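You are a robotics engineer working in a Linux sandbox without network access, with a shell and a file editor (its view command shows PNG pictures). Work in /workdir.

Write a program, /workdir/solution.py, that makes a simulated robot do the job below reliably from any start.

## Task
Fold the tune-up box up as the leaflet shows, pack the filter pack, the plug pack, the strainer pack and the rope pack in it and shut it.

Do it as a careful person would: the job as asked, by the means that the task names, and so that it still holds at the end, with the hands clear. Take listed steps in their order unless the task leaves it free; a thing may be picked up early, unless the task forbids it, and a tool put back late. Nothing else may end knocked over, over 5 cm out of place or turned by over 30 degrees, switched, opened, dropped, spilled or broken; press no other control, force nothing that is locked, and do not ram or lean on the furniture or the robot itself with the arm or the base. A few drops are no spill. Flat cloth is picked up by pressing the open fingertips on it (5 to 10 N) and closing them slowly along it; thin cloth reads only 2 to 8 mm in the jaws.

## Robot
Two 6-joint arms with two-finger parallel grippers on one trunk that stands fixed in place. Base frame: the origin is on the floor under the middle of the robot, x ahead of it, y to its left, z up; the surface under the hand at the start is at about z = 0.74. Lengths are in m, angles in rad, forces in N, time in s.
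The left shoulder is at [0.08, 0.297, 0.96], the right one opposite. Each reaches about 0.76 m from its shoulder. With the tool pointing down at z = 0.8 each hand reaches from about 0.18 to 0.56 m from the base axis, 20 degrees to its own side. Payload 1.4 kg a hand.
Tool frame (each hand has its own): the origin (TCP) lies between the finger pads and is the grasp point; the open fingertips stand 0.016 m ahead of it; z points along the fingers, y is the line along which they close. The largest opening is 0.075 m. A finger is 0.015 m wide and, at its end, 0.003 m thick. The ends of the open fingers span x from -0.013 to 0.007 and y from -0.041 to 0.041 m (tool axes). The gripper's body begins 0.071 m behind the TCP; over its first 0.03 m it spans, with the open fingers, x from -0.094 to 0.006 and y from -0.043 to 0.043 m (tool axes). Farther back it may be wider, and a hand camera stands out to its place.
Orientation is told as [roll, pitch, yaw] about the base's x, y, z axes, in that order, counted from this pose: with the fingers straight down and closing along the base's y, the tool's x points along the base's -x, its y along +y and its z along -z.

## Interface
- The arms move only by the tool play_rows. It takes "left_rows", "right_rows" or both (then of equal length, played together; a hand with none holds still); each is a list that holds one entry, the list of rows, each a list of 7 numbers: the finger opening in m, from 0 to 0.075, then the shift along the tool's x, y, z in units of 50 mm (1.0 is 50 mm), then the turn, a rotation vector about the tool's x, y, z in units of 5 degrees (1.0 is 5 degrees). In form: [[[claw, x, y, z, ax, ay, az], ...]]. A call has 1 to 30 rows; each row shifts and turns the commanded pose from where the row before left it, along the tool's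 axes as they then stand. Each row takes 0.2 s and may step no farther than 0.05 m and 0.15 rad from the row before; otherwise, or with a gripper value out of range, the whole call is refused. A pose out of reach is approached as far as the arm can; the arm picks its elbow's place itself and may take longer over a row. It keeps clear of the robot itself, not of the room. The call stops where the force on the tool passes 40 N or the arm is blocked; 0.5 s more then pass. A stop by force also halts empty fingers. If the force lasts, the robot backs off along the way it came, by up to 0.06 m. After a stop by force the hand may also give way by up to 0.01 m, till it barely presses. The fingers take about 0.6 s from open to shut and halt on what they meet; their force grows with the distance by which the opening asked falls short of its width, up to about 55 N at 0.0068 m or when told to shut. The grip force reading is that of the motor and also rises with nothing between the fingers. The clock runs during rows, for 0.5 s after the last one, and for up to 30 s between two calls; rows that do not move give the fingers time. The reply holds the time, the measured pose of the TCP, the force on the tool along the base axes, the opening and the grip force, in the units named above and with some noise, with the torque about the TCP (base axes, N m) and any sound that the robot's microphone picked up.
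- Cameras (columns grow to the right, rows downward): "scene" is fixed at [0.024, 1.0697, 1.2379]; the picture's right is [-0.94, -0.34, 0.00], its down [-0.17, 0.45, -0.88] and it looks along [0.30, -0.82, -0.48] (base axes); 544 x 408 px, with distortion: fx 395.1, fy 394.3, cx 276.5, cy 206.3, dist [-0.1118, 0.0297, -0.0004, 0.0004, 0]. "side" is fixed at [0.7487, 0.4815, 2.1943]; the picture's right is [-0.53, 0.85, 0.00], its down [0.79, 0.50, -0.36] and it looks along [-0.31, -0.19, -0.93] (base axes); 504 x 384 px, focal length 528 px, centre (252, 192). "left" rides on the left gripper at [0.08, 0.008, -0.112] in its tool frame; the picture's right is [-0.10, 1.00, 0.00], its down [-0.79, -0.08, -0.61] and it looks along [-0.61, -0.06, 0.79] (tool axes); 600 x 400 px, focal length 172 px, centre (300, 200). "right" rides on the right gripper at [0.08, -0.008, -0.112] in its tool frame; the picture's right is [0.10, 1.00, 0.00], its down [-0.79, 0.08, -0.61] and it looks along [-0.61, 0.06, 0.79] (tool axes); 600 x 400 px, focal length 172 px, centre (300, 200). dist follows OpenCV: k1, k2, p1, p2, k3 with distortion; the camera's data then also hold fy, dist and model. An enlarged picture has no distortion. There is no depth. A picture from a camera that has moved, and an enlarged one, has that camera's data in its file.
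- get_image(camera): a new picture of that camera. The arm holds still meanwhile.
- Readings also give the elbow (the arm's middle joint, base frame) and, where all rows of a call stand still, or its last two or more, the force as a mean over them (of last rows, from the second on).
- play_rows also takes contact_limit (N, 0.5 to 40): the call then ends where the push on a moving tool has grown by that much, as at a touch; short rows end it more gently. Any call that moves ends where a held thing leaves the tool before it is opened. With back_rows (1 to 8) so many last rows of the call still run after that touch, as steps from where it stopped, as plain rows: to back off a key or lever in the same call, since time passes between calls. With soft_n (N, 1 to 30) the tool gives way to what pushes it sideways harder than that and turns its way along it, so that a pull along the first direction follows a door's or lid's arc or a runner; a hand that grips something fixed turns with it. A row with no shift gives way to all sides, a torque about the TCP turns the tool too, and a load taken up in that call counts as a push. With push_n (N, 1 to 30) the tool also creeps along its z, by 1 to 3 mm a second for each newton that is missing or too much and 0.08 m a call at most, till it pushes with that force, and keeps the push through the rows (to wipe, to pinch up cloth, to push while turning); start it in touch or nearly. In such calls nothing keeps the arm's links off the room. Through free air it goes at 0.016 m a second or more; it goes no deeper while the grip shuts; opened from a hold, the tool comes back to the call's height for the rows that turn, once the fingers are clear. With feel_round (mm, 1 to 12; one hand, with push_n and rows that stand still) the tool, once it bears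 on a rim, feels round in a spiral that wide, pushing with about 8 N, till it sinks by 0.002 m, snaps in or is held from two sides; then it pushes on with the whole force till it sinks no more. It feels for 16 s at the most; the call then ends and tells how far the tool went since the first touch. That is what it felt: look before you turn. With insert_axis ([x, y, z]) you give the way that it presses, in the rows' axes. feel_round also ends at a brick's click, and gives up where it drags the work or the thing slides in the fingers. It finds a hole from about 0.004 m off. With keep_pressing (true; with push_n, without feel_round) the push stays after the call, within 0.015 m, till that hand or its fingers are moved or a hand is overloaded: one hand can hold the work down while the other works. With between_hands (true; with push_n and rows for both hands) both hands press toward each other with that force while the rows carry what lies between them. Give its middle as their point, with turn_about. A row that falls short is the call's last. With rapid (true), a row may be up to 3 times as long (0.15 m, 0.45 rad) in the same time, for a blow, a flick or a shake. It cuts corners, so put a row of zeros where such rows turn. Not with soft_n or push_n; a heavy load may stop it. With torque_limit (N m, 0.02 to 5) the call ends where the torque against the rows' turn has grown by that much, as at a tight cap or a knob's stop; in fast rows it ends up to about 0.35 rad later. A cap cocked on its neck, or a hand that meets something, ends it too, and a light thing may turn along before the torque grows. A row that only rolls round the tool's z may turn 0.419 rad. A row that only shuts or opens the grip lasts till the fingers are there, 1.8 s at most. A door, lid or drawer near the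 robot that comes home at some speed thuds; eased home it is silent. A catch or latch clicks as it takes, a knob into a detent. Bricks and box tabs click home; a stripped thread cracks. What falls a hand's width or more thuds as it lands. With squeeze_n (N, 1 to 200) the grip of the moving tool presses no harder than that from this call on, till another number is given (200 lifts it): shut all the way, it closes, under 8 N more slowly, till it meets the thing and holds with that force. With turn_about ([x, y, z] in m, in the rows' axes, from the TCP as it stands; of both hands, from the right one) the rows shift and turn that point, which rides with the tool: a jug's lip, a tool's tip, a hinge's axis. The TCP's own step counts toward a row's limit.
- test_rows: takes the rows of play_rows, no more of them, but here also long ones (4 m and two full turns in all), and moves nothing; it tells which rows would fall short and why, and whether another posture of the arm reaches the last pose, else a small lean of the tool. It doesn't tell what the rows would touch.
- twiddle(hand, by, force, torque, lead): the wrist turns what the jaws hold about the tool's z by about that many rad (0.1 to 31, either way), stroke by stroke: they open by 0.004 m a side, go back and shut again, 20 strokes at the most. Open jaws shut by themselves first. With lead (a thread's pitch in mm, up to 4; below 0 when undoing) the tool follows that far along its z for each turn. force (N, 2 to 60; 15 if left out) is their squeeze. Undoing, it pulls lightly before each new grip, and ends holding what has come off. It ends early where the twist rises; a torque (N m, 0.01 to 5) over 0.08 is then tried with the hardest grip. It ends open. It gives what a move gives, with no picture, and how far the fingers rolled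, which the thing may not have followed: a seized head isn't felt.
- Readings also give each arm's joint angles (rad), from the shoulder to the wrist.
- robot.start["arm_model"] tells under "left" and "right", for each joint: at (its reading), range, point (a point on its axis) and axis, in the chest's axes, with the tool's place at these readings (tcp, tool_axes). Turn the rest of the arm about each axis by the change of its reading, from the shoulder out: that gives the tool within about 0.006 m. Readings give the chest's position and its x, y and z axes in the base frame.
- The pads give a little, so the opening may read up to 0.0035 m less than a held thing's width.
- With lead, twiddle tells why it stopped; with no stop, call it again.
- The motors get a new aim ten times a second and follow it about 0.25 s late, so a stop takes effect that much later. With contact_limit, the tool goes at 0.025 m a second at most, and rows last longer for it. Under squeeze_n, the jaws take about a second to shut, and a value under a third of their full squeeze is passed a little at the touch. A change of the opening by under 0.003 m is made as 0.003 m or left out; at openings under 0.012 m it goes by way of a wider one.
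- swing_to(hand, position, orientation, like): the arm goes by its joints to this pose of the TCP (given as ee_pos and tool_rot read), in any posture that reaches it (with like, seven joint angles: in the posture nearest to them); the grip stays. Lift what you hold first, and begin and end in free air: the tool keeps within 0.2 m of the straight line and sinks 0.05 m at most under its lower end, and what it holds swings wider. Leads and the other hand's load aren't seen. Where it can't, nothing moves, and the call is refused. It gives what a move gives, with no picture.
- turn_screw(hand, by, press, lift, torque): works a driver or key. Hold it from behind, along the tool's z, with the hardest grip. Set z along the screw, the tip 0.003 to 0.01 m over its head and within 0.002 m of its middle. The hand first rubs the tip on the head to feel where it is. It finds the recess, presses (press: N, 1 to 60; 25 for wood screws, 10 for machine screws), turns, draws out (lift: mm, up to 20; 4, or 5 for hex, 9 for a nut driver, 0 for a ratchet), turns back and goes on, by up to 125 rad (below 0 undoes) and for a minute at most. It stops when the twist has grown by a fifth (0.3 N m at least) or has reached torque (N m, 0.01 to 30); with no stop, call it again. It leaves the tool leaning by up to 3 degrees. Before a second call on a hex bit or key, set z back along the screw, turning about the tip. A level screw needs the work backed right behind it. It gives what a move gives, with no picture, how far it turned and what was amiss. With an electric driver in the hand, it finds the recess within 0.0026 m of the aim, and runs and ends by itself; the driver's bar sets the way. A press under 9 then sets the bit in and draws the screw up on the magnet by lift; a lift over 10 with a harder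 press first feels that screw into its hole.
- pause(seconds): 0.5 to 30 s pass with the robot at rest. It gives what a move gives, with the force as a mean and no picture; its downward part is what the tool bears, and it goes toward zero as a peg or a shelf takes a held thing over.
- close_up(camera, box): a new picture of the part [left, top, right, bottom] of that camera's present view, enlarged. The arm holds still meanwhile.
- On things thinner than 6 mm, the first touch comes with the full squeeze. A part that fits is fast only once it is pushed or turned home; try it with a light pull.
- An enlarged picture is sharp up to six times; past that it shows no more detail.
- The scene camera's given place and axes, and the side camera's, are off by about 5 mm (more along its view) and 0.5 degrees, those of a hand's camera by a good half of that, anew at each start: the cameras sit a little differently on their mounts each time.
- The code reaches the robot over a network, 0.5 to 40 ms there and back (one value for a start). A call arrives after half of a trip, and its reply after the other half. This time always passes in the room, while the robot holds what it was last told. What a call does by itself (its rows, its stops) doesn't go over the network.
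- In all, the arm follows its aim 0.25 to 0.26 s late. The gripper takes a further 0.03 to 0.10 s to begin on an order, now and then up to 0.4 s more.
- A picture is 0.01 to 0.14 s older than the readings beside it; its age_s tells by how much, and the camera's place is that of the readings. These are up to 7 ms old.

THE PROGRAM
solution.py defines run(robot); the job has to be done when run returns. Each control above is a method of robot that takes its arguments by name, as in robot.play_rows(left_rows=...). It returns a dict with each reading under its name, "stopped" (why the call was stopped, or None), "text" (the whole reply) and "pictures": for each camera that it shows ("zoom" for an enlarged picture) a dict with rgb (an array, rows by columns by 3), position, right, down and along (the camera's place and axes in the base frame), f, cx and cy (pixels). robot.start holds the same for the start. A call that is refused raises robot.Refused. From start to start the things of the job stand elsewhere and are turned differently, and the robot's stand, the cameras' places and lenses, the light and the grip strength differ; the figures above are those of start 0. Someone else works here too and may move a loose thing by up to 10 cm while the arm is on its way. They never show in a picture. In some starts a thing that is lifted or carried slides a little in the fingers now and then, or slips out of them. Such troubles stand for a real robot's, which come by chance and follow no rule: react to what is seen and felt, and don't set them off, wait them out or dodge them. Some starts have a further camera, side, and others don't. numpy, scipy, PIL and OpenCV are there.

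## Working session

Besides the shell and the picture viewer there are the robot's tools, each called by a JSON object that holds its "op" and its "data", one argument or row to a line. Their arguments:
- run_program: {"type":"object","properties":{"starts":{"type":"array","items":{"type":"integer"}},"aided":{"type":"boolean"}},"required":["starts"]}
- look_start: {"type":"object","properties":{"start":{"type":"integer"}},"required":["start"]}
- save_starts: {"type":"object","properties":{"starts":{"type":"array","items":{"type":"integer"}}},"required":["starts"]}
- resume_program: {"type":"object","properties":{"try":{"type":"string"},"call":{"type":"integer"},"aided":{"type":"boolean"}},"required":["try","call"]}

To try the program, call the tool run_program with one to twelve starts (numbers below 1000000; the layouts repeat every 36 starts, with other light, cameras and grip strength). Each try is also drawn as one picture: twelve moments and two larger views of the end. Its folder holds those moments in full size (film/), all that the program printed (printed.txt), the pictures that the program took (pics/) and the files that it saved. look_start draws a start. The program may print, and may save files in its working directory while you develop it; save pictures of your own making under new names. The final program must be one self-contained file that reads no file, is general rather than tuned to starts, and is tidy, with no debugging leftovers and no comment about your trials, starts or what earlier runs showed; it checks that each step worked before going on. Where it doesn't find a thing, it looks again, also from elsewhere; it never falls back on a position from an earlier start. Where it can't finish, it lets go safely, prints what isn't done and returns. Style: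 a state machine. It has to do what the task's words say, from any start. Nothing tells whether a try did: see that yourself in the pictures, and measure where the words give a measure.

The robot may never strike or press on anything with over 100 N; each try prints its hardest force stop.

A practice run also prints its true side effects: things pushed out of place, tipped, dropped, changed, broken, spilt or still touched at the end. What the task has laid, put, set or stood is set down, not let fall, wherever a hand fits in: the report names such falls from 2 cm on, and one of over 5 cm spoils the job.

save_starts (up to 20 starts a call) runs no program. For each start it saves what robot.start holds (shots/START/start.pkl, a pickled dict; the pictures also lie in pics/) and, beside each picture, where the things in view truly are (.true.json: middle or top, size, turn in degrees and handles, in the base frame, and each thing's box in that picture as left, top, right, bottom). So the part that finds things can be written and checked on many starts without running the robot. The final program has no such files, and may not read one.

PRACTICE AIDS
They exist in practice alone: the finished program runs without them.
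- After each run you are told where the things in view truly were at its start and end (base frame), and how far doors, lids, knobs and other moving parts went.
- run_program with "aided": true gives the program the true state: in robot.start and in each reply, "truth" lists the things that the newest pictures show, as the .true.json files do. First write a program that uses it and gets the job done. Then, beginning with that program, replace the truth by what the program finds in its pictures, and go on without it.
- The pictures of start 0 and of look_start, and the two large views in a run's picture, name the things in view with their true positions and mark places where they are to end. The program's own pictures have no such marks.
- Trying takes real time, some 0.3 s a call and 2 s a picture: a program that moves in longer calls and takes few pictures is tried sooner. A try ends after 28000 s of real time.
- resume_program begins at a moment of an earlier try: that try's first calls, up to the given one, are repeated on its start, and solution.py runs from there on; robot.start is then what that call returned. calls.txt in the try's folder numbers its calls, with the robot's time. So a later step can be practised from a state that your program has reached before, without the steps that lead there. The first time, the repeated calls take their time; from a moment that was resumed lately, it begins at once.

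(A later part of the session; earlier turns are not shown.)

```bash
cd /workdir; cat src/f_plan.py; sed -n 1,290p src/g_fold.py
```

```text
from e_rig import *


# ---------------------------------------------------------------- keeping clear

TRUNK = (shift(0, 0, 893), np.array([172.0, 410.0, 50.0]))
FIXED_BALLS = np.array([(60, 300, 978, 60), (60, -300, 978, 60)] + [(-47, 0, z, 27) for z in range(950, 1400, 40)], float)


def panel_block(name, F):
    outline = PANELS[name][3]
    low, high = outline.min(0), outline.max(0)
    return F @ shift(*(low + high) / 2, CARD / 2), np.array([*(high - low) / 2, CARD / 2])


class Blocks:
    """Named cuboids, each a frame at its middle with half its size."""

    def __init__(self, blocks):
        self.names = list(blocks)
        self.back = np.array([inv(F) for F, _ in blocks.values()])
        self.half = np.array([half for _, half in blocks.values()])

    def gaps(self, balls):
        """The least distance of each cuboid from the balls."""
        local = balls[:, :3] @ self.back[:, :3, :3].transpose(0, 2, 1) + self.back[:, None, :3, 3]
        out = np.abs(local) - self.half[:, None]
        away = np.linalg.norm(np.maximum(out, 0), axis=2) + np.minimum(out.max(2), 0)
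        return (away - balls[:, 3]).min(1)


def ball_gap(a, b):
    return (distance.cdist(a[:, :3], b[:, :3]) - a[:, 3:] - b[:, 3]).min()


def coarse_balls(hand, T, gap):
    return np.vstack([arm_balls(T, posture(hand, T)[2]), finger_balls(T, gap)[::5]])


class Room(Rig):
    """Knows what stands where, and finds ways for the arms."""

    def __init__(self, robot):
        super().__init__(robot)
        self.things = {}
        self.random = np.random.default_rng(0)

    def blocks(self, angles=None):
        frames = self.estimate.frames(changes=angles)
        return Blocks({**{name: panel_block(name, F) for name, F in frames.items()}, **self.things})

    def joint_room(self, hand, T):
        """How far a true pose is from the arm's limits and from the robot's own body."""
        _, margin, joints = posture(hand, self.estimate.reading(hand, T))
        balls = arm_balls(T, joints)
        return min(margin, Blocks({"trunk": TRUNK}).gaps(balls)[0], ball_gap(balls, FIXED_BALLS))

    def room(self, hand, T, gap, blocks, touched=()):
        """The least distance from the things in the room; the fingers may touch those named."""
        body, fingers = arm_balls(T, posture(hand, T)[2]), finger_balls(T, gap)
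        free = [name not in touched for name in blocks.names]
        gaps = [blocks.gaps(body).min(), blocks.gaps(fingers)[free].min(initial=99.0),
                (body[:, 2] - body[:, 3]).min() - TABLE_Z]
        if "table" not in touched:
            gaps.append((fingers[:, 2] - fingers[:, 3]).min() - TABLE_Z)
        return min(gaps)

    def _way_checker(self, hand, ends, gap, load):
        blocks = self.blocks()
        partner = np.vstack([coarse_balls(other(hand), self.where(other(hand)), self.hands.gap(other(hand))),
                             FIXED_BALLS])
        trunk = Blocks({"trunk": TRUNK})

        def rooms(q):
            T = self.estimate.tool_at(hand, q)
            _, margin, joints = posture(hand, true_pose(hand, q))
            balls = np.vstack([arm_balls(T, joints), finger_balls(T, gap)[::5]])
            free = self.room(hand, T, gap, blocks)
            if load is not None:
                carried = np.c_[apply(T, load[:, :3]), load[:, 3]]
                free = min(free, blocks.gaps(carried).min(), (carried[:, 2] - carried[:, 3]).min() - TABLE_Z)
                balls = np.vstack([balls, carried])
            return np.array([margin, trunk.gaps(balls)[0], ball_gap(balls, partner), free])

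        wanted = np.array([6.0, 10.0, 22.0, 25.0])
        at_ends = [(q, rooms(q) - 0.5) for q in ends]

        def is_free(q):
            needed = np.min([wanted] + [r + 0.8 * max(0.0, np.abs(q - end).max() - 2) for end, r in at_ends], axis=0)
            return bool(np.all(rooms(q) >= needed))
        return is_free

    def _find_way(self, start, goal, is_free):
        """Joint waypoints from two random trees that grow toward each other."""
        def steps(a, b):
            return np.linspace(a, b, 2 + int(np.abs(b - a).max() / 2.5))[1:]

        def is_clear(a, b):
            return all(is_free(q) for q in self.random.permutation(steps(a, b)))

        def grow(tree, target):
            branch = min(tree, key=lambda nodes: np.linalg.norm(nodes[-1] - target))
            reached = list(itertools.takewhile(is_free, steps(branch[-1], target)))
            if not reached:
                return None
            tree += [branch + [q] for q in reached[::-1][::6]]
            return branch + [reached[-1]]

        if is_clear(start, goal):
            return [start, goal]
        trees = [[start]], [[goal]]
        for i in range(600):
            spread = np.array([25, 25, 25, 25, 25, 40]) * self.random.uniform(0.2, 1.5)
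            target = start + self.random.uniform() * (goal - start) + spread * self.random.normal(size=6)
            first = grow(trees[i % 2], np.clip(target, JOINT_LOW, JOINT_HIGH))
            second = first and grow(trees[1 - i % 2], first[-1])
            if second and np.allclose(first[-1], second[-1]):
                way = (first + second[-2::-1])[::1 - 2 * (i % 2)]
                for _ in range(25):
                    a, b = sorted(self.random.integers(len(way) - 1, size=2))
                    p, q = (way[k] + self.random.uniform() * (way[k + 1] - way[k]) for k in (a, b))
                    if a < b and is_clear(p, q):
                        way = way[:a + 1] + [p, q] + way[b + 1:]
                return way
        raise Trouble("no free way for the arm")

    def travel(self, hand, T, grip=None, load=None, speed=200.0):
        """Goes to a true pose round everything known; a load is given as balls in the tool frame."""
        self.rebase(hand)
        start = posture(hand, self.hands.told[hand])[0]
        goal, margin, _ = posture(hand, self.estimate.reading(hand, T))
        if margin < 1:
            raise Trouble("a pose is out of the arm's reach")
        gap = max(self.hands.gap(hand), grip or 0.0)
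        way = self._find_way(start, goal, self._way_checker(hand, (start, goal), gap, load))
        along = np.r_[0, np.cumsum([np.abs(b - a).max() + 1e-6 for a, b in zip(way, way[1:])])]
        marks = np.linspace(0, along[-1], 2 + int(along[-1] / 4.5))[1:]
        joints = np.column_stack([np.interp(marks, along, column) for column in np.transpose(way)])
        stopped = self.hands.go(hand, *[true_pose(hand, q) for q in joints], grip=grip, speed=speed, turn=40, settle=1)
        if stopped:
            raise Trouble("the arm was stopped on its way: " + stopped)
from f_plan import *


# ---------------------------------------------------------------- folding

TIP_POINT = np.array([1.0, 0.0, TIP])
TIP_CORNERS = cuboid((-6, 6), (-3, 3), (0,))
EVERYTHING = ("table", *PANELS)
FLAT = 6.0
HOVER = 6.0
EAR_PEAK = 148.0
FORK_ANGLE = 85.0
ARMS_APART = 20.0
SIDES = ("near side", "far side")
STATIONS = list(itertools.product(range(320, 521, 20), range(-50, 151, 25), range(-30, 31, 10)))

# The inner fingertip's way round the front crease: its place and its push (inward, upward), the hand's outward
# lean and its opening. The front wall stays short of upright, or it would wedge between the side walls.
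FRONT_SWEEP = ((-124, 4, 0, 0, 35, 0), (-107, 3, 2, 0, 35, 0), (-100, 18, 2, 0, 35, 0), (-88, 38, 2, 0, 35, 0),
               (-72, 58, 2, 0, 35, 10), (-42, 79, 2, 0, 35, 30), (-9, 88, 2, -1, 35, 48), (18, 86, 1.5, -2, 35, 52),
               (34, 72, 0.5, -4, 28, 52), (37, 55, -1, -5, 18, 50), (32, 37, -3, -5, 8, 43), (23, 24, -3, -3, 0, 32),
               (12, 18, -2, -1, 0, 19))
PALM_EDGE = np.array([-94.0, 0.0, -71.0])


def leaning(tilt, toward, camera):
    """Tool orientation that leans from the vertical toward one heading, with the camera toward another."""
    return rot(rot(Z, toward) @ Y, tilt) @ aim(-Z, rot(Z, camera) @ X)


def leanings(tilts):
    return [(tilt, leaning(tilt, toward, camera)) for tilt in tilts for camera in range(0, 360, 30)
            for toward in (range(0, 360, 45) if tilt else (0,))]


def outward_of(crease):
    """The way from a crease to its panel's free edge, in the flat blank."""
    return np.cross(Z, PANELS[crease][2])


def width_of(crease):
    _, point, _, outline = PANELS[crease]
    return 58.3 if crease == "ridge" else ((outline - point[:2]) @ outward_of(crease)[:2]).max()


def spot_on(crease, along, out):
    """A point of the flat blank's underside, so far along a crease and out from it."""
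    _, point, axis, _ = PANELS[crease]
    return (point + along * np.abs(axis) + out * outward_of(crease)) * (1, 1, 0)


class Straddle:
    """Open fingers astride a crease: the inner one stands on the flat card, the outer one beyond the free edge."""

    def __init__(self, estimate, hand, crease, along, side, pitch):
        self.estimate, self.hand, self.crease = estimate, hand, crease
        self.along, self.side, self.pitch = along, side, pitch
        self.place()

    def place(self):
        """Lays out the inner fingertip's spot, as far from the crease as the opening allows."""
        parent, _, axis, _ = PANELS[self.crease]
        F = self.estimate.frames()[parent]
        angles = self.estimate.angles()
        self.angle = angles[self.crease] + angles["inner"] * (self.crease == "ridge")
        self.width = width_of(self.crease)
        spare = 4.5 if self.angle < FLAT else 6.0
        self.inset = min(0.85 * self.width, OPEN - spare - self.width * cosd(0.88 * self.angle))
        self.point = apply(F, spot_on(self.crease, self.along, -self.inset) + CARD * Z)
        self.axis, self.out = F[:3, :3] @ axis, F[:3, :3] @ outward_of(self.crease)
        self.upright = aim(-Z, self.side * self.axis) @ rot(Y, self.pitch)
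        self.outer_point = self.point + OPEN * self.out

    def inner_tip(self, gap):
        x = np.interp(self.pitch, (-5, 5), (-5, 7))
        return np.array([x, -np.sign(self.upright[:, 1] @ self.out) * gap / 2, TIP])

    def pose(self, roll, gap=OPEN, height=0.0):
        return tip_pose(rot(self.axis, roll) @ self.upright, self.point + height * Z, self.inner_tip(gap))

    def stand_at(self, T, gap):
        """Takes over the spot where the inner fingertip really stands."""
        self.point = apply(T, self.inner_tip(gap))

    def stuck_gap(self, roll, first_roll=0.0):
        """The opening at a roll, while the free edge keeps the place on the outer pad that it had at first."""
        across = self.width * sind(self.angle - first_roll) + self.inset * (sind(roll) - sind(first_roll)) - CARD
        return self.inset * cosd(roll) + math.sqrt(max(self.width ** 2 - across ** 2, 0))


class Folder(Room):
    fussiness = 0.0

    # -- choosing postures

    def ease(self, hand, poses, gap, touched, blocks, enough=15.0):
        """How comfortably a hand passes through poses; below zero it can't."""
        least = enough
        for T, around in zip(poses, blocks if isinstance(blocks, list) else itertools.repeat(blocks)):
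            if posture(hand, T)[1] < -3:
                return -99.0
            least = min(least, self.joint_room(hand, T) - 5 - self.fussiness, self.room(hand, T, gap, around, touched))
            if least < 0:
                return -99.0
        return least

    def best(self, rated, what):
        score, choice = max(rated, key=lambda option: option[0], default=(-99.0, None))
        self.note(f"#best {what}: {score:.1f}")
        if score < -50:
            raise NoRoom("no room to " + what)
        return choice

    def low_panels(self):
        """The table and the panels that lie on it."""
        return ["table"] + [name for name, slab in zip(PANELS, panel_slabs(self.estimate.frames()))
                            if slab[:, 2].max() < TABLE_Z + 14]

    def floor_holds(self, hand, spots, blocks):
        """Ways to hold the floor down with closed fingers, each as (ease, cost, pose)."""
        box, low, holds = self.estimate.box(), self.low_panels(), []
        for (cost, spot), (tilt, R) in itertools.product(spots, leanings((0, 15, 28))):
            if R[1, 2] * side_of(hand) < 0.01 and self.inland(apply(box, (*spot, 0))) > 15:
                T = tip_pose(R, apply(box, (*spot, CARD)), TIP_POINT)
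                holds.append((self.ease(hand, [T], 0, low, blocks), cost + 0.12 * tilt, T))
        return holds

    def plan_together(self, hand, jobs, holds, what):
        """Picks a hold for the other hand and, for each job, one of its ways (ease, cost, balls, details)."""
        jobs = [[way for way in ways if way[0] >= 0] for ways in jobs]
        rated = []
        for ease, cost, T in sorted((hold for hold in holds if hold[0] >= 0), key=lambda hold: hold[1] - hold[0])[:60]:
            holder = coarse_balls(other(hand), T, 0)
            picks = []
            for ways in jobs:
                rooms = [min(ease, way[0], ball_gap(way[2], holder) - 12) for way in ways]
                picks.append(max(((room - way[1] if room >= 0 else -99.0, way[3]) for room, way in zip(rooms, ways)),
                                 key=lambda pick: pick[0], default=(-99.0, None)))
            rated.append((min(score for score, _ in picks) - cost, (T, [details for _, details in picks])))
        return self.best(rated, what)

    def way_through(self, hand, poses, gaps, touched, blocks, cost, details):
        ease = self.ease(hand, poses, max(gaps), touched, blocks)
        balls = np.vstack([coarse_balls(hand, T, gap) for T, gap in zip(poses, gaps)]) if ease >= 0 else None
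        return ease, cost, balls, details

    # -- holding the blank down

    def press(self, hand, R, point, force, **options):
        """Turns the tool about the point where it touches, and presses down there."""
        T = tip_pose(R, apply(self.where(hand), point), point)
        return self.go(hand, self.pushing(hand, T, -force * Z, point), **{"speed": 60.0, "settle": 1, **options})

    def bear_down(self, hand, T, force, point=TIP_POINT, within=1.5):
        """Sets a point of the fingers down at a pose, feels the touch and presses."""
        self.home_in(hand, shift(0, 0, HOVER) @ T, within=within)
        free = self.hands.force(hand)[2]
        for depth in (3, 6, 9):
            self.go(hand, shift(0, 0, -depth) @ T, speed=25, settle=1)
            if self.hands.force(hand)[2] > 4.5 + max(free, 0):
                break
        else:
            raise Trouble("the fingers found nothing to press on")
        self.note(f"#touched {depth}", hand)
        self.press(hand, T[:3, :3], point, force + 0.3 * (force - self.hands.force(hand)[2]))
        self.note("#pressed", hand)

    def hold_down(self, hand, T):
        self.bear_down(hand, self.hover_over(hand, T, 60, 0), 17, within=4)
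        self.note("#hold", hand)

    def lift_off(self, hand, height=60.0, gap=None):
        """Stops pressing, opens if asked to, and rises from where the hand really is."""
        T = shift(0, 0, 3) @ self.where(hand)
        self.go(hand, T, speed=120, settle=1)
        if gap is not None:
            self.hands.set_grip(hand, gap, squeeze_n=200)
        self.go(hand, shift(0, 0, height) @ T, speed=120)
        self.rebase(hand)

    # -- folding a panel up with one hand

    def plan_straddle(self, crease, hands=HANDS):
        blocks, rated = self.blocks(), []
        middle, span = (237, 25) if "wing" in crease else (0, 20 if crease == "ridge" else 50)
        for hand, side, pitch, along in itertools.product(hands, (-1, 1), (-20, -10, 0, 10, 20), (-span, 0, span)):
            p = Straddle(self.estimate, hand, crease, middle + along, side, pitch)
            if self.inland(p.point) > 12 and (p.angle >= FLAT or abs(self.inland(p.outer_point)) > 10):
                poses = [p.pose(-3, height=40), p.pose(-3, height=-8), p.pose(43, 62), p.pose(37, 13)]
                detour = apart(self.where(hand), p.pose(0))[1]
                rated.append((self.ease(hand, poses, OPEN, EVERYTHING, blocks, 20) - 0.25 * abs(pitch) - 0.02 * abs(along)
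                              - 0.03 * detour, p))
        return self.best(rated, "fold the " + crease)

    def roll_through(self, p, stages, force, grip=None, **options):
        """Takes the hand through (roll, opening) stages while its inner fingertip keeps pressing."""
        p.stand_at(self.where(p.hand), self.hands.gap(p.hand))
        aims = [self.pushing(p.hand, p.pose(roll, gap), -force * Z, p.inner_tip(gap)) for roll, gap in stages]
        self.go(p.hand, *aims, grip=grip or [gap for _, gap in stages], **{"speed": 45.0, "turn": 20.0, **options})
        self.note(f"#roll {stages[-1][0]}", p.hand)

    def level(self, p):
        """Rolls a hand that stands on its outer fingertip until the inner one bears most of the load."""
        aimed, middle = self.aimed(p.hand), apply(self.where(p.hand), p.inner_tip(0))
        for roll in np.arange(0.4, 6, 0.4):
            if np.dot(self.hands.reply[p.hand + "_wrist_torque"], p.axis) < 0:
                return
            self.go(p.hand, turn_about(middle, p.axis, roll) @ aimed, settle=1)
            self.note(f"#level {roll:.1f} lever {1000 * np.dot(self.hands.reply[p.hand + '_wrist_torque'], p.axis) / self.hands.force(p.hand)[2]:.0f}")

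    def prise(self, p):
        """Stands the outer finger on the table, squeezes the edge of a flat panel and rolls it up a little."""
        self.bear_down(p.hand, p.pose(-4), 22, p.inner_tip(-OPEN))
        self.level(p)
        self.go(p.hand, grip=p.width + 4, settle=3, squeeze_n=16)
        self.note("#shut", p.hand)
        if self.hands.gap(p.hand) > p.width + 8:
            self.roll_up(p, ((4, 12), (19, 26), (32, 38))[:2 + (p.crease == "ridge")], 21, 16, 14)

    def lever(self, p):
        """Takes a panel by its edge, which stands clear of the table or juts out over it."""
        roll = 0.0 if p.angle >= FLAT else -9.0
        self.bear_down(p.hand, p.pose(roll), 18, p.inner_tip(OPEN))
        self.roll_through(p, [(roll, p.stuck_gap(roll, roll))], 18, grip=34, settle=3, squeeze_n=9)
        self.roll_up(p, ((10, 20), (30, 40)), 17, 9, 20, roll)

    def roll_up(self, p, legs, force, squeeze, turn, first_roll=0.0):
        """Rolls a panel up by its edge, which sticks to the outer finger."""
        for rolls in legs:
            stages = [(roll, p.stuck_gap(roll, first_roll) - 1.5) for roll in rolls]
            self.roll_through(p, stages, force, grip=stages[-1][1] - 12, squeeze_n=squeeze, turn=turn)
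        self.hands.pause(5)
        self.note("held", p.hand)
        self.roll_through(p, [(legs[-1][-1] - 3, OPEN)], 6, squeeze_n=200, settle=1)
        self.go(p.hand, p.pose(legs[-1][-1] - 8, height=30), speed=100)

    def clamp(self, p, fully):
        """Bends a raised panel over with the outer finger: to a right angle, or as far as it goes."""
        roll = 35.0 if fully else 16.0
        self.bear_down(p.hand, p.pose(0), 16, p.inner_tip(OPEN))
        parallel = p.inset * cosd(roll) + 5
        self.roll_through(p, [(0, 66), (9, 54), (min(roll, 18), 0.5 * (54 + parallel))], 16, squeeze_n=14)
        if fully:
            self.roll_through(p, [(roll, parallel)], 15)
            self.roll_through(p, [(roll, 13)], 15)
        self.hands.pause(10)
        self.note("held", p.hand)
        self.roll_through(p, [(roll, 48), (12, 68)], 8, squeeze_n=200)

    def bend(self, p):
        """One go at bending a panel farther over."""
        self.park(other(p.hand))
        self.travel(p.hand, p.pose(0, height=65), grip=OPEN)
        self.look(p.hand)
        p.place()
        if p.angle >= 39:
            self.clamp(p, fully=p.crease != "flap")
        elif p.angle >= FLAT or self.inland(p.outer_point) < 0:
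            self.lever(p)
        else:
            self.prise(p)
        self.go(p.hand, shift(0, 0, 25) @ self.where(p.hand), p.pose(0, height=70), grip=OPEN, speed=100, settle=1,
                squeeze_n=200)
        self.rebase(p.hand)
        self.disturbed(p.crease)
        self.look(p.hand)

    # -- moving the blank

    def take_wall(self, hand, grasp, gap, squeeze):
        """Grips a wall by its faces, at a pose given relative to the floor."""
        self.travel(hand, self.estimate.frames()["floor"] @ grasp @ shift(0, 0, -45), grip=gap)
        self.look(hand)
        self.home_in(hand, self.estimate.frames()["floor"] @ grasp, within=2)
        self.hands.set_grip(hand, 0, squeeze_n=squeeze)
        self.note("#gripped", hand)
        if not 1.2 < self.hands.gap(hand) < 14:
            raise Trouble("the fingers missed the wall")

    def fits(self, place):
        """Whether the blank, as it is folded now, could lie at a place."""
        move = place @ inv(self.estimate.box())
        frames = self.estimate.frames()
        edges = apply(move, edge_points(frames))
        middles = [apply(move @ frames[name], point) for name, point in (("back", (0, 110, 0)), (self.estimate.lying_on, (0, 0, 0)))]
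        return (min(map(self.inland, middles)) > 75
                and Blocks({"trunk": TRUNK, **self.things}).gaps(np.c_[edges, np.full(len(edges), 8.0)]).min() > 0)

    def plan_drag(self, goal):
        """Picks a hand and its grasp on a raised side wall, relative to the floor."""
```

```bash
cd /workdir; sed -n 291,600p src/g_fold.py
```

```text
        box, floor, angles, rated = self.estimate.box(), self.estimate.frames()["floor"], self.estimate.angles(), []
        if not all(self.fits(blend(box, goal, s)) for s in (1, 0.75, 0.5, 0.3)):
            raise NoRoom("something is in the blank's way")
        blocks, upright = self.blocks(), floor[:3, :3].T @ box[:3, :3]
        walls = [wall for wall in SIDES if angles[wall] > 60]
        for hand, wall, along, side, pitch in itertools.product(HANDS, walls, (-40, 0, 40), (-1, 1), (-20, 0, 20)):
            point = apply(panel_frames(angles)[wall], spot_on(wall, along, 28) + CARD / 2 * Z)
            grasp = tip_pose(upright @ aim(-Z, side * Y) @ rot(Y, pitch), point, TIP_POINT)
            poses = [floor @ grasp @ shift(0, 0, -45), floor @ grasp]
            ease = min(self.ease(hand, poses, 30, [*SIDES, *self.low_panels()], blocks),
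                       *(self.joint_room(hand, blend(box, goal, s) @ inv(box) @ floor @ grasp) - 5 for s in (0.5, 1)))
            rated.append((ease - 0.1 * abs(pitch) - 5 * (hand == "right") if ease >= 0 else -99, (hand, grasp)))
        return self.best(rated, "take hold of the blank")

    def drag(self, goal):
        """Takes a raised side wall by its faces and slides the blank to a new place."""
        hand, grasp = self.plan_drag(goal)
        self.park(other(hand))
        self.take_wall(hand, grasp, 36, 25)
        box = self.estimate.box()
        grasp = inv(box) @ self.where(hand)
        self.go(hand, *[blend(box, goal, s) @ grasp for s in np.linspace(0, 1, 6)[1:]], speed=90, turn=20, settle=2)
        self.note("dragged", hand)
        self.estimate.move_box(self.where(hand) @ inv(grasp))
        self.go(hand, self.where(hand), grip=30, settle=2, squeeze_n=200)
        self.go(hand, self.where(hand) @ shift(0, 0, -60), speed=120, settle=1)
        self.rebase(hand)
        self.disturbed(*SIDES, drift=8)
        self.look(hand)

    def settle(self, plan, liked):
        """Returns a plan for a step. If there is none here, the blank is first moved to a place that has one,
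        as near as may be to one of the liked places (x, y, yaw)."""
        try:
            return plan()
        except NoRoom:
            here = self.estimate.box()
        places = sorted(STATIONS, key=lambda place: min(np.linalg.norm(np.subtract(place, p) / (20, 45, 10)) for p in liked))
        places = (place for place in (planar(*p, TABLE_Z) for p in places) if self.fits(place))
        for place in itertools.islice(places, 24):
            try:
                self.plan_drag(place)
                self.estimate.move_box(place)
                self.fussiness = 2.0
                plan()
            except NoRoom:
                continue
            finally:
                self.estimate.move_box(here)
                self.fussiness = 0.0
            self.drag(place)
            return plan()
        raise NoRoom("there is no place on the table for this step")

    def stroke(self, hand, T, way, force):
        """Sets the closed fingertips down at a pose and draws them along, pressing lightly."""
        self.home_in(hand, shift(0, 0, HOVER) @ T, within=2)
        aims = [self.pushing(hand, shift(s * way) @ T, -force * Z, TIP_POINT) for s in np.linspace(0, 1, 5)]
        self.go(hand, aims[0], speed=25, settle=1)
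        self.note("pressed", hand)
        self.go(hand, *aims[1:], speed=50, settle=1)
        self.note("pulled", hand)
        self.lift_off(hand)

    def pull_in(self):
        """Stands the fingertips on the table behind the flat blank and draws it nearer by its edge."""
        box, blocks, rated = self.estimate.box(), self.blocks(), []
        length = min(max(box[0, 3] - 425, 40), self.inland(box[:3, 3]) - 125)
        way, spot = -(length + 12) * box[:3, 0], np.array([166.0, 70.0, 0.0])
        if length < 15 or not self.fits(shift(way) @ box):
            raise NoRoom("no room to draw the blank nearer")
        inward = heading(arm_base("left") - apply(box, spot))
        for tilt, camera in itertools.product(range(0, 61, 6), (0, -25, 25)):
            T = tip_pose(leaning(tilt, inward, inward + camera), apply(box, spot), (7, 0, TIP))
            poses = [shift(0, 0, 50) @ T, T, shift(way) @ T]
            rated.append((self.ease("left", poses, 0, EVERYTHING, blocks, 6) - 0.1 * tilt - 0.02 * abs(camera), inv(box) @ T))
        T = self.best(rated, "reach behind the blank")
        self.park("right")
        self.travel("left", shift(0, 0, 50) @ box @ T, grip=0)
        self.look("left")
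        self.stroke("left", self.estimate.box() @ T, way, 5)
        self.estimate.move_box(shift(way * length / (length + 12)) @ self.estimate.box())
        self.disturbed(drift=15)
        self.look("left")

    # -- turning the ears in

    def touching(self, R, angles, panel, spot):
        """The pose in which the closed fingers touch a panel's outer face at a spot, or else its free edge."""
        F = self.estimate.frames(changes=angles)[panel]
        normal = -F[:3, 2]
        T = tip_pose(R, apply(F, spot) - normal * (TIP_CORNERS @ R.T @ normal).min(), TIP_POINT)
        away = normal if normal[2] > 0.5 else unit(normal * (1, 1, 0))
        slab = Blocks({panel: panel_block(panel, F)})
        balls = finger_balls(T, 0)
        step = 0.0
        while (depth := -slab.gaps(balls + np.r_[step * away, 0])[0]) > 0.5:
            step += depth
        return shift(step * away) @ T

    def ear_pose(self, ear, R, angle):
        side = PANELS[ear][0]
        spot = spot_on(ear, np.sign(PANELS[side][1][0]) * 120, 45)
        return self.touching(R, {ear: angle, side: FORK_ANGLE}, ear, spot)

    def fork_poses(self, side, end):
        """Poses in which the fingers stand on the floor at one end of a side wall, with the wall between them."""
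        _, point, axis, _ = PANELS[side]
        for along, camera, pitch in itertools.product((36, 48, 60), (-1, 1), (-32, -22, -12, 0, 12, 22, 32)):
            R = rot(axis, FORK_ANGLE - 90) @ aim(-Z, camera * Y) @ rot(Y, pitch)
            tip = (np.interp(pitch, (-5, 5), (-5, 7)), 0, TIP)
            yield 0.1 * abs(pitch), self.estimate.box() @ tip_pose(R, (point[0], end * along, CARD), tip)

    def ear_ways(self, hand, ear):
        """Tool orientations to push an ear with."""
        side, angles, ways = PANELS[ear][0], (-20, 0, 35, 70, 110, EAR_PEAK), []
        blocks = [self.blocks({ear: max(a, 0), side: FORK_ANGLE}) for a in angles]
        touched = [ear, *self.low_panels()]
        for tilt, R in leanings((0, 14, 26)):
            if posture(hand, self.ear_pose(ear, R, 90))[1] > 5:
                poses = [self.ear_pose(ear, R, a) for a in angles]
                ways.append(self.way_through(hand, poses, [0] * len(poses), touched, blocks, 0.1 * tilt, R))
        return ways

    def hover_over(self, hand, T, height, grip):
        """Goes above a pose on the box and looks; returns the pose, corrected by what was seen."""
        on_box = inv(self.estimate.box()) @ T
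        self.travel(hand, shift(0, 0, height) @ T, grip=grip)
        self.look(hand)
        return self.estimate.box() @ on_box

    def fork(self, hand, T):
        """Keeps a side wall upright between the fingers and presses the blank down."""
        T = self.hover_over(hand, T, 72, 36)
        self.go(hand, shift(0, 0, 20) @ T, shift(0, 0, HOVER) @ T, grip=[36, 24], speed=70)
        self.hands.set_grip(hand, 5)
        self.bear_down(hand, T, 17, within=4)
        self.note("#fork", hand)

    def push_ear(self, hand, ear, R):
        self.hover_over(hand, self.ear_pose(ear, R, self.estimate.angles()[ear] - 22), 50, 0)
        poses = [self.ear_pose(ear, R, a) for a in np.linspace(self.estimate.angles()[ear] - 22, EAR_PEAK, 9)]
        self.go(hand, *poses, speed=70, settle=1)
        self.note("peak", hand)
        self.hands.pause(8)
        back = [self.ear_pose(ear, R, a) for a in np.linspace(EAR_PEAK, 60, 4)[1:]]
        self.go(hand, *back, shift(0, 0, 50) @ back[-1], speed=100)

    def plan_back_ear(self, ear):
        side, touched = PANELS[ear][0], [PANELS[ear][0], *self.low_panels()]
        blocks = self.blocks({ear: EAR_PEAK, side: FORK_ANGLE})
        holds = [(self.ease("right", [T, shift(0, 0, 50) @ T], 30, touched, blocks), cost, T)
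                 for cost, T in self.fork_poses(side, -1) if self.inland(apply(T, TIP_POINT)) > 4]
        ways = self.ear_ways("left", ear) if any(hold[0] >= 0 for hold in holds) else []
        return self.plan_together("left", [ways], holds, "turn the " + ear + " in")

    def turn_back_ear(self, ear, hold, turns):
        """The right hand keeps the side wall from tipping in, which would jam the ear on the card below."""
        self.park("left")
        self.fork("right", hold)
        self.push_ear("left", ear, turns[0])
        self.lift_off("right", 70, gap=30)
        self.disturbed(ear, PANELS[ear][0])
        self.look("left")

    def plan_front_ear(self, ear):
        spots = [(0.04 * abs(u) + 0.04 * (60 - v), (u, v)) for u in (-35, 0, 35) for v in (20, 50)]
        ways = self.ear_ways("right", ear)
        holds = self.floor_holds("left", spots, self.blocks({ear: 140})) if any(way[0] >= 0 for way in ways) else []
        return self.plan_together("right", [ways], holds, "turn the " + ear + " in")

    def turn_front_ear(self, ear, hold, turns):
        """The back ears now prop the side walls, so the left hand only holds the floor."""
        self.park("right")
        self.hold_down("left", hold)
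        self.push_ear("right", ear, turns[0])
        self.lift_off("left", 70)
        self.disturbed(ear, PANELS[ear][0])
        self.look("right")

    def park(self, hand):
        """Takes a hand to its own side, out of the other one's way."""
        T = frame(TOOL_DOWN, (250, 390 * side_of(hand), 930))
        if apart(self.where(hand), T)[0] > 40:
            self.travel(hand, T)

    # -- rolling the front wall over

    def front_path(self):
        """Stages (pose, opening, push) in which the inner fingertip raises the front wall and wraps the inner wall
        round the ears, while the outer finger comes to back the front wall."""
        box = self.estimate.box()
        return [(box @ tip_pose(rot(X, lean) @ aim(-Z, -X), (-40, w - 86.6, z), (1, gap / 2, TIP)), gap, box[:3, 1:3] @ push)
                for w, z, *push, lean, gap in FRONT_SWEEP]

    def palm_on_ridge(self):
        """The pose in which the fingers enclose the front wall and the palm's edge rests on it."""
        return self.estimate.box() @ tip_pose(rot(Y, 24) @ aim(-Z, -X), (68, -83.3, 57), PALM_EDGE)

    def plan_front(self):
        touched = ["front", "ridge", "inner", "near front ear", "far front ear", *self.low_panels()]
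        blocks = self.blocks({"front": 90, "ridge": 90, "inner": 90})
        poses, gaps, _ = zip(*self.front_path())
        ease, cost, balls, _ = self.way_through("right", poses, gaps, touched, blocks, 0.0, None)
        if ease >= 0:
            ease = min(ease, self.joint_room("right", shift(0, 10, -10) @ self.palm_on_ridge()) - 5 - self.fussiness)
            balls = np.vstack([balls, coarse_balls("right", self.palm_on_ridge(), 13)]) + (0, 0, 0, 10)
        spots = [(0.1 * abs(u + 35), (u, v)) for u in (-35, -10) for v in (35, 55)]
        return self.plan_together("right", [[(ease, cost, balls, None)]], self.floor_holds("left", spots, blocks),
                                  "roll the front wall over")[0]

    def sweep(self, T, gap, push):
        self.go("right", self.pushing("right", T, push, (1, gap / 2, TIP)), grip=gap, settle=1, speed=50, turn=20, squeeze_n=20)

    def clicked(self):
        return "click" in self.hands.reply.get("heard", "")

    def lock_front(self):
        """Presses the ridge down with the palm and works the inner wall to and fro until its tabs click in."""
        hand = "right"
        self.hands.set_grip(hand, 0, squeeze_n=25)
        self.note("shut", hand)
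        self.hands.set_grip(hand, 13, squeeze_n=200)
        T, inward = self.palm_on_ridge(), self.estimate.box()[:3, 1]
        T = shift(inward * ((apply(self.where(hand), TIP_POINT) - apply(T, TIP_POINT)) @ inward)) @ T
        self.go(hand, shift(0, 0, 8) @ T, speed=40, turn=15, settle=1)
        for depth in (0, 4, 8, 12):
            self.go(hand, shift(0, 0, -depth) @ T, speed=25, settle=1)
            self.note(f"down {depth}", hand)
            if self.clicked() or self.hands.force(hand)[2] > 14:
                break
        for force in (22, 26, 28, 30, 30, 32):
            for act in (lambda: self.press(hand, T[:3, :3], PALM_EDGE, force),
                        lambda: self.hands.set_grip(hand, 0, squeeze_n=30),
                        lambda: self.hands.set_grip(hand, 13, squeeze_n=200)):
                if self.clicked():
                    return True
                act()
                self.note("work", hand)
        return self.clicked()

    def roll_front(self, hold):
        self.park("right")
        self.hold_down("left", hold)
        self.travel("right", shift(0, 0, 50) @ self.front_path()[0][0], grip=0)
        self.look("right")
        path = self.front_path()
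        self.home_in("right", path[0][0], within=2)
        for stage in path[1:]:
            self.sweep(*stage)
        locked = self.lock_front()
        self.leave_front(locked)

    def leave_front(self, locked):
        self.go("right", shift(0, 0, 10) @ self.where("right"), grip=16, speed=60, squeeze_n=200)
        self.go("right", shift(0, 0, 10) @ self.front_path()[-1][0], speed=60, turn=20)
        self.lift_off("right", 60, gap=30 if locked else 16)
        self.lift_off("left", 70)
        self.disturbed("front", "ridge", "inner")
        self.look("left")

    # -- folding the back wall up, with the lid on the table

    def plan_rock(self, *plans):
        """Picks a grasp on a side wall and the first of the lists of tilts that the arm can follow."""
        rated, self.estimate.lying_on = [], "back"
        for rank, plan in enumerate(plans):
            tilts = (self.estimate.angles()["back"], *plan)
            floors = [self.estimate.frames(changes={"back": tilt})["floor"] for tilt in tilts]
            blocks = [self.blocks({"back": tilt}) for tilt in (tilts[0], *tilts, tilts[-1])]
            for u, v, z, side, pitch in itertools.product((-96.5, 96.5), (-25, 0, 25), (27, 35), (-1, 1), range(0, 41, 4)):
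                grasp = tip_pose(aim(-Z, side * Y) @ rot(Y, side * pitch), (u, v, z), TIP_POINT)
                poses = [F @ grasp for F in floors]
                poses = [poses[0] @ shift(0, 0, -45), *poses, poses[-1] @ shift(0, 0, -45)]
                rated.append((self.ease("left", poses, 20, SIDES, blocks, 8) - 0.2 * z - 8 * rank, (grasp, plan)))
        return self.best(rated, "tip the tray")

    def rock(self, grasp, tilts):
        """Takes the tray by a side wall and tips it about the back crease."""
        hand = "left"
        self.park(other(hand))
        self.take_wall(hand, grasp, 30, 45)
        grasp = inv(self.estimate.frames()["floor"]) @ self.where(hand)
        pivot = apply(inv(grasp), PANELS["back"][1])
        for a, b in zip((self.estimate.angles()["back"], *tilts), tilts):
            floors = [self.estimate.frames(changes={"back": t})["floor"] for t in np.linspace(a, b, 2 + int(abs(b - a) / 6))]
            self.go(hand, *[self.pushing(hand, F @ grasp, -2 * Z, pivot) for F in floors], speed=60, turn=18, settle=2)
            self.note(f"tilt {b}", hand)
            if b > a:
                self.hands.pause(10)
        self.go(hand, self.where(hand), grip=30, settle=2, squeeze_n=200)
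        self.note("opened", hand)
        self.go(hand, self.where(hand) @ shift(0, 0, -45), speed=100)
        self.rebase(hand)
        if tilts[-1] <= 0:
            self.estimate.lying_on = "floor"
        self.disturbed("back", drift=8)
        self.look(hand)
```

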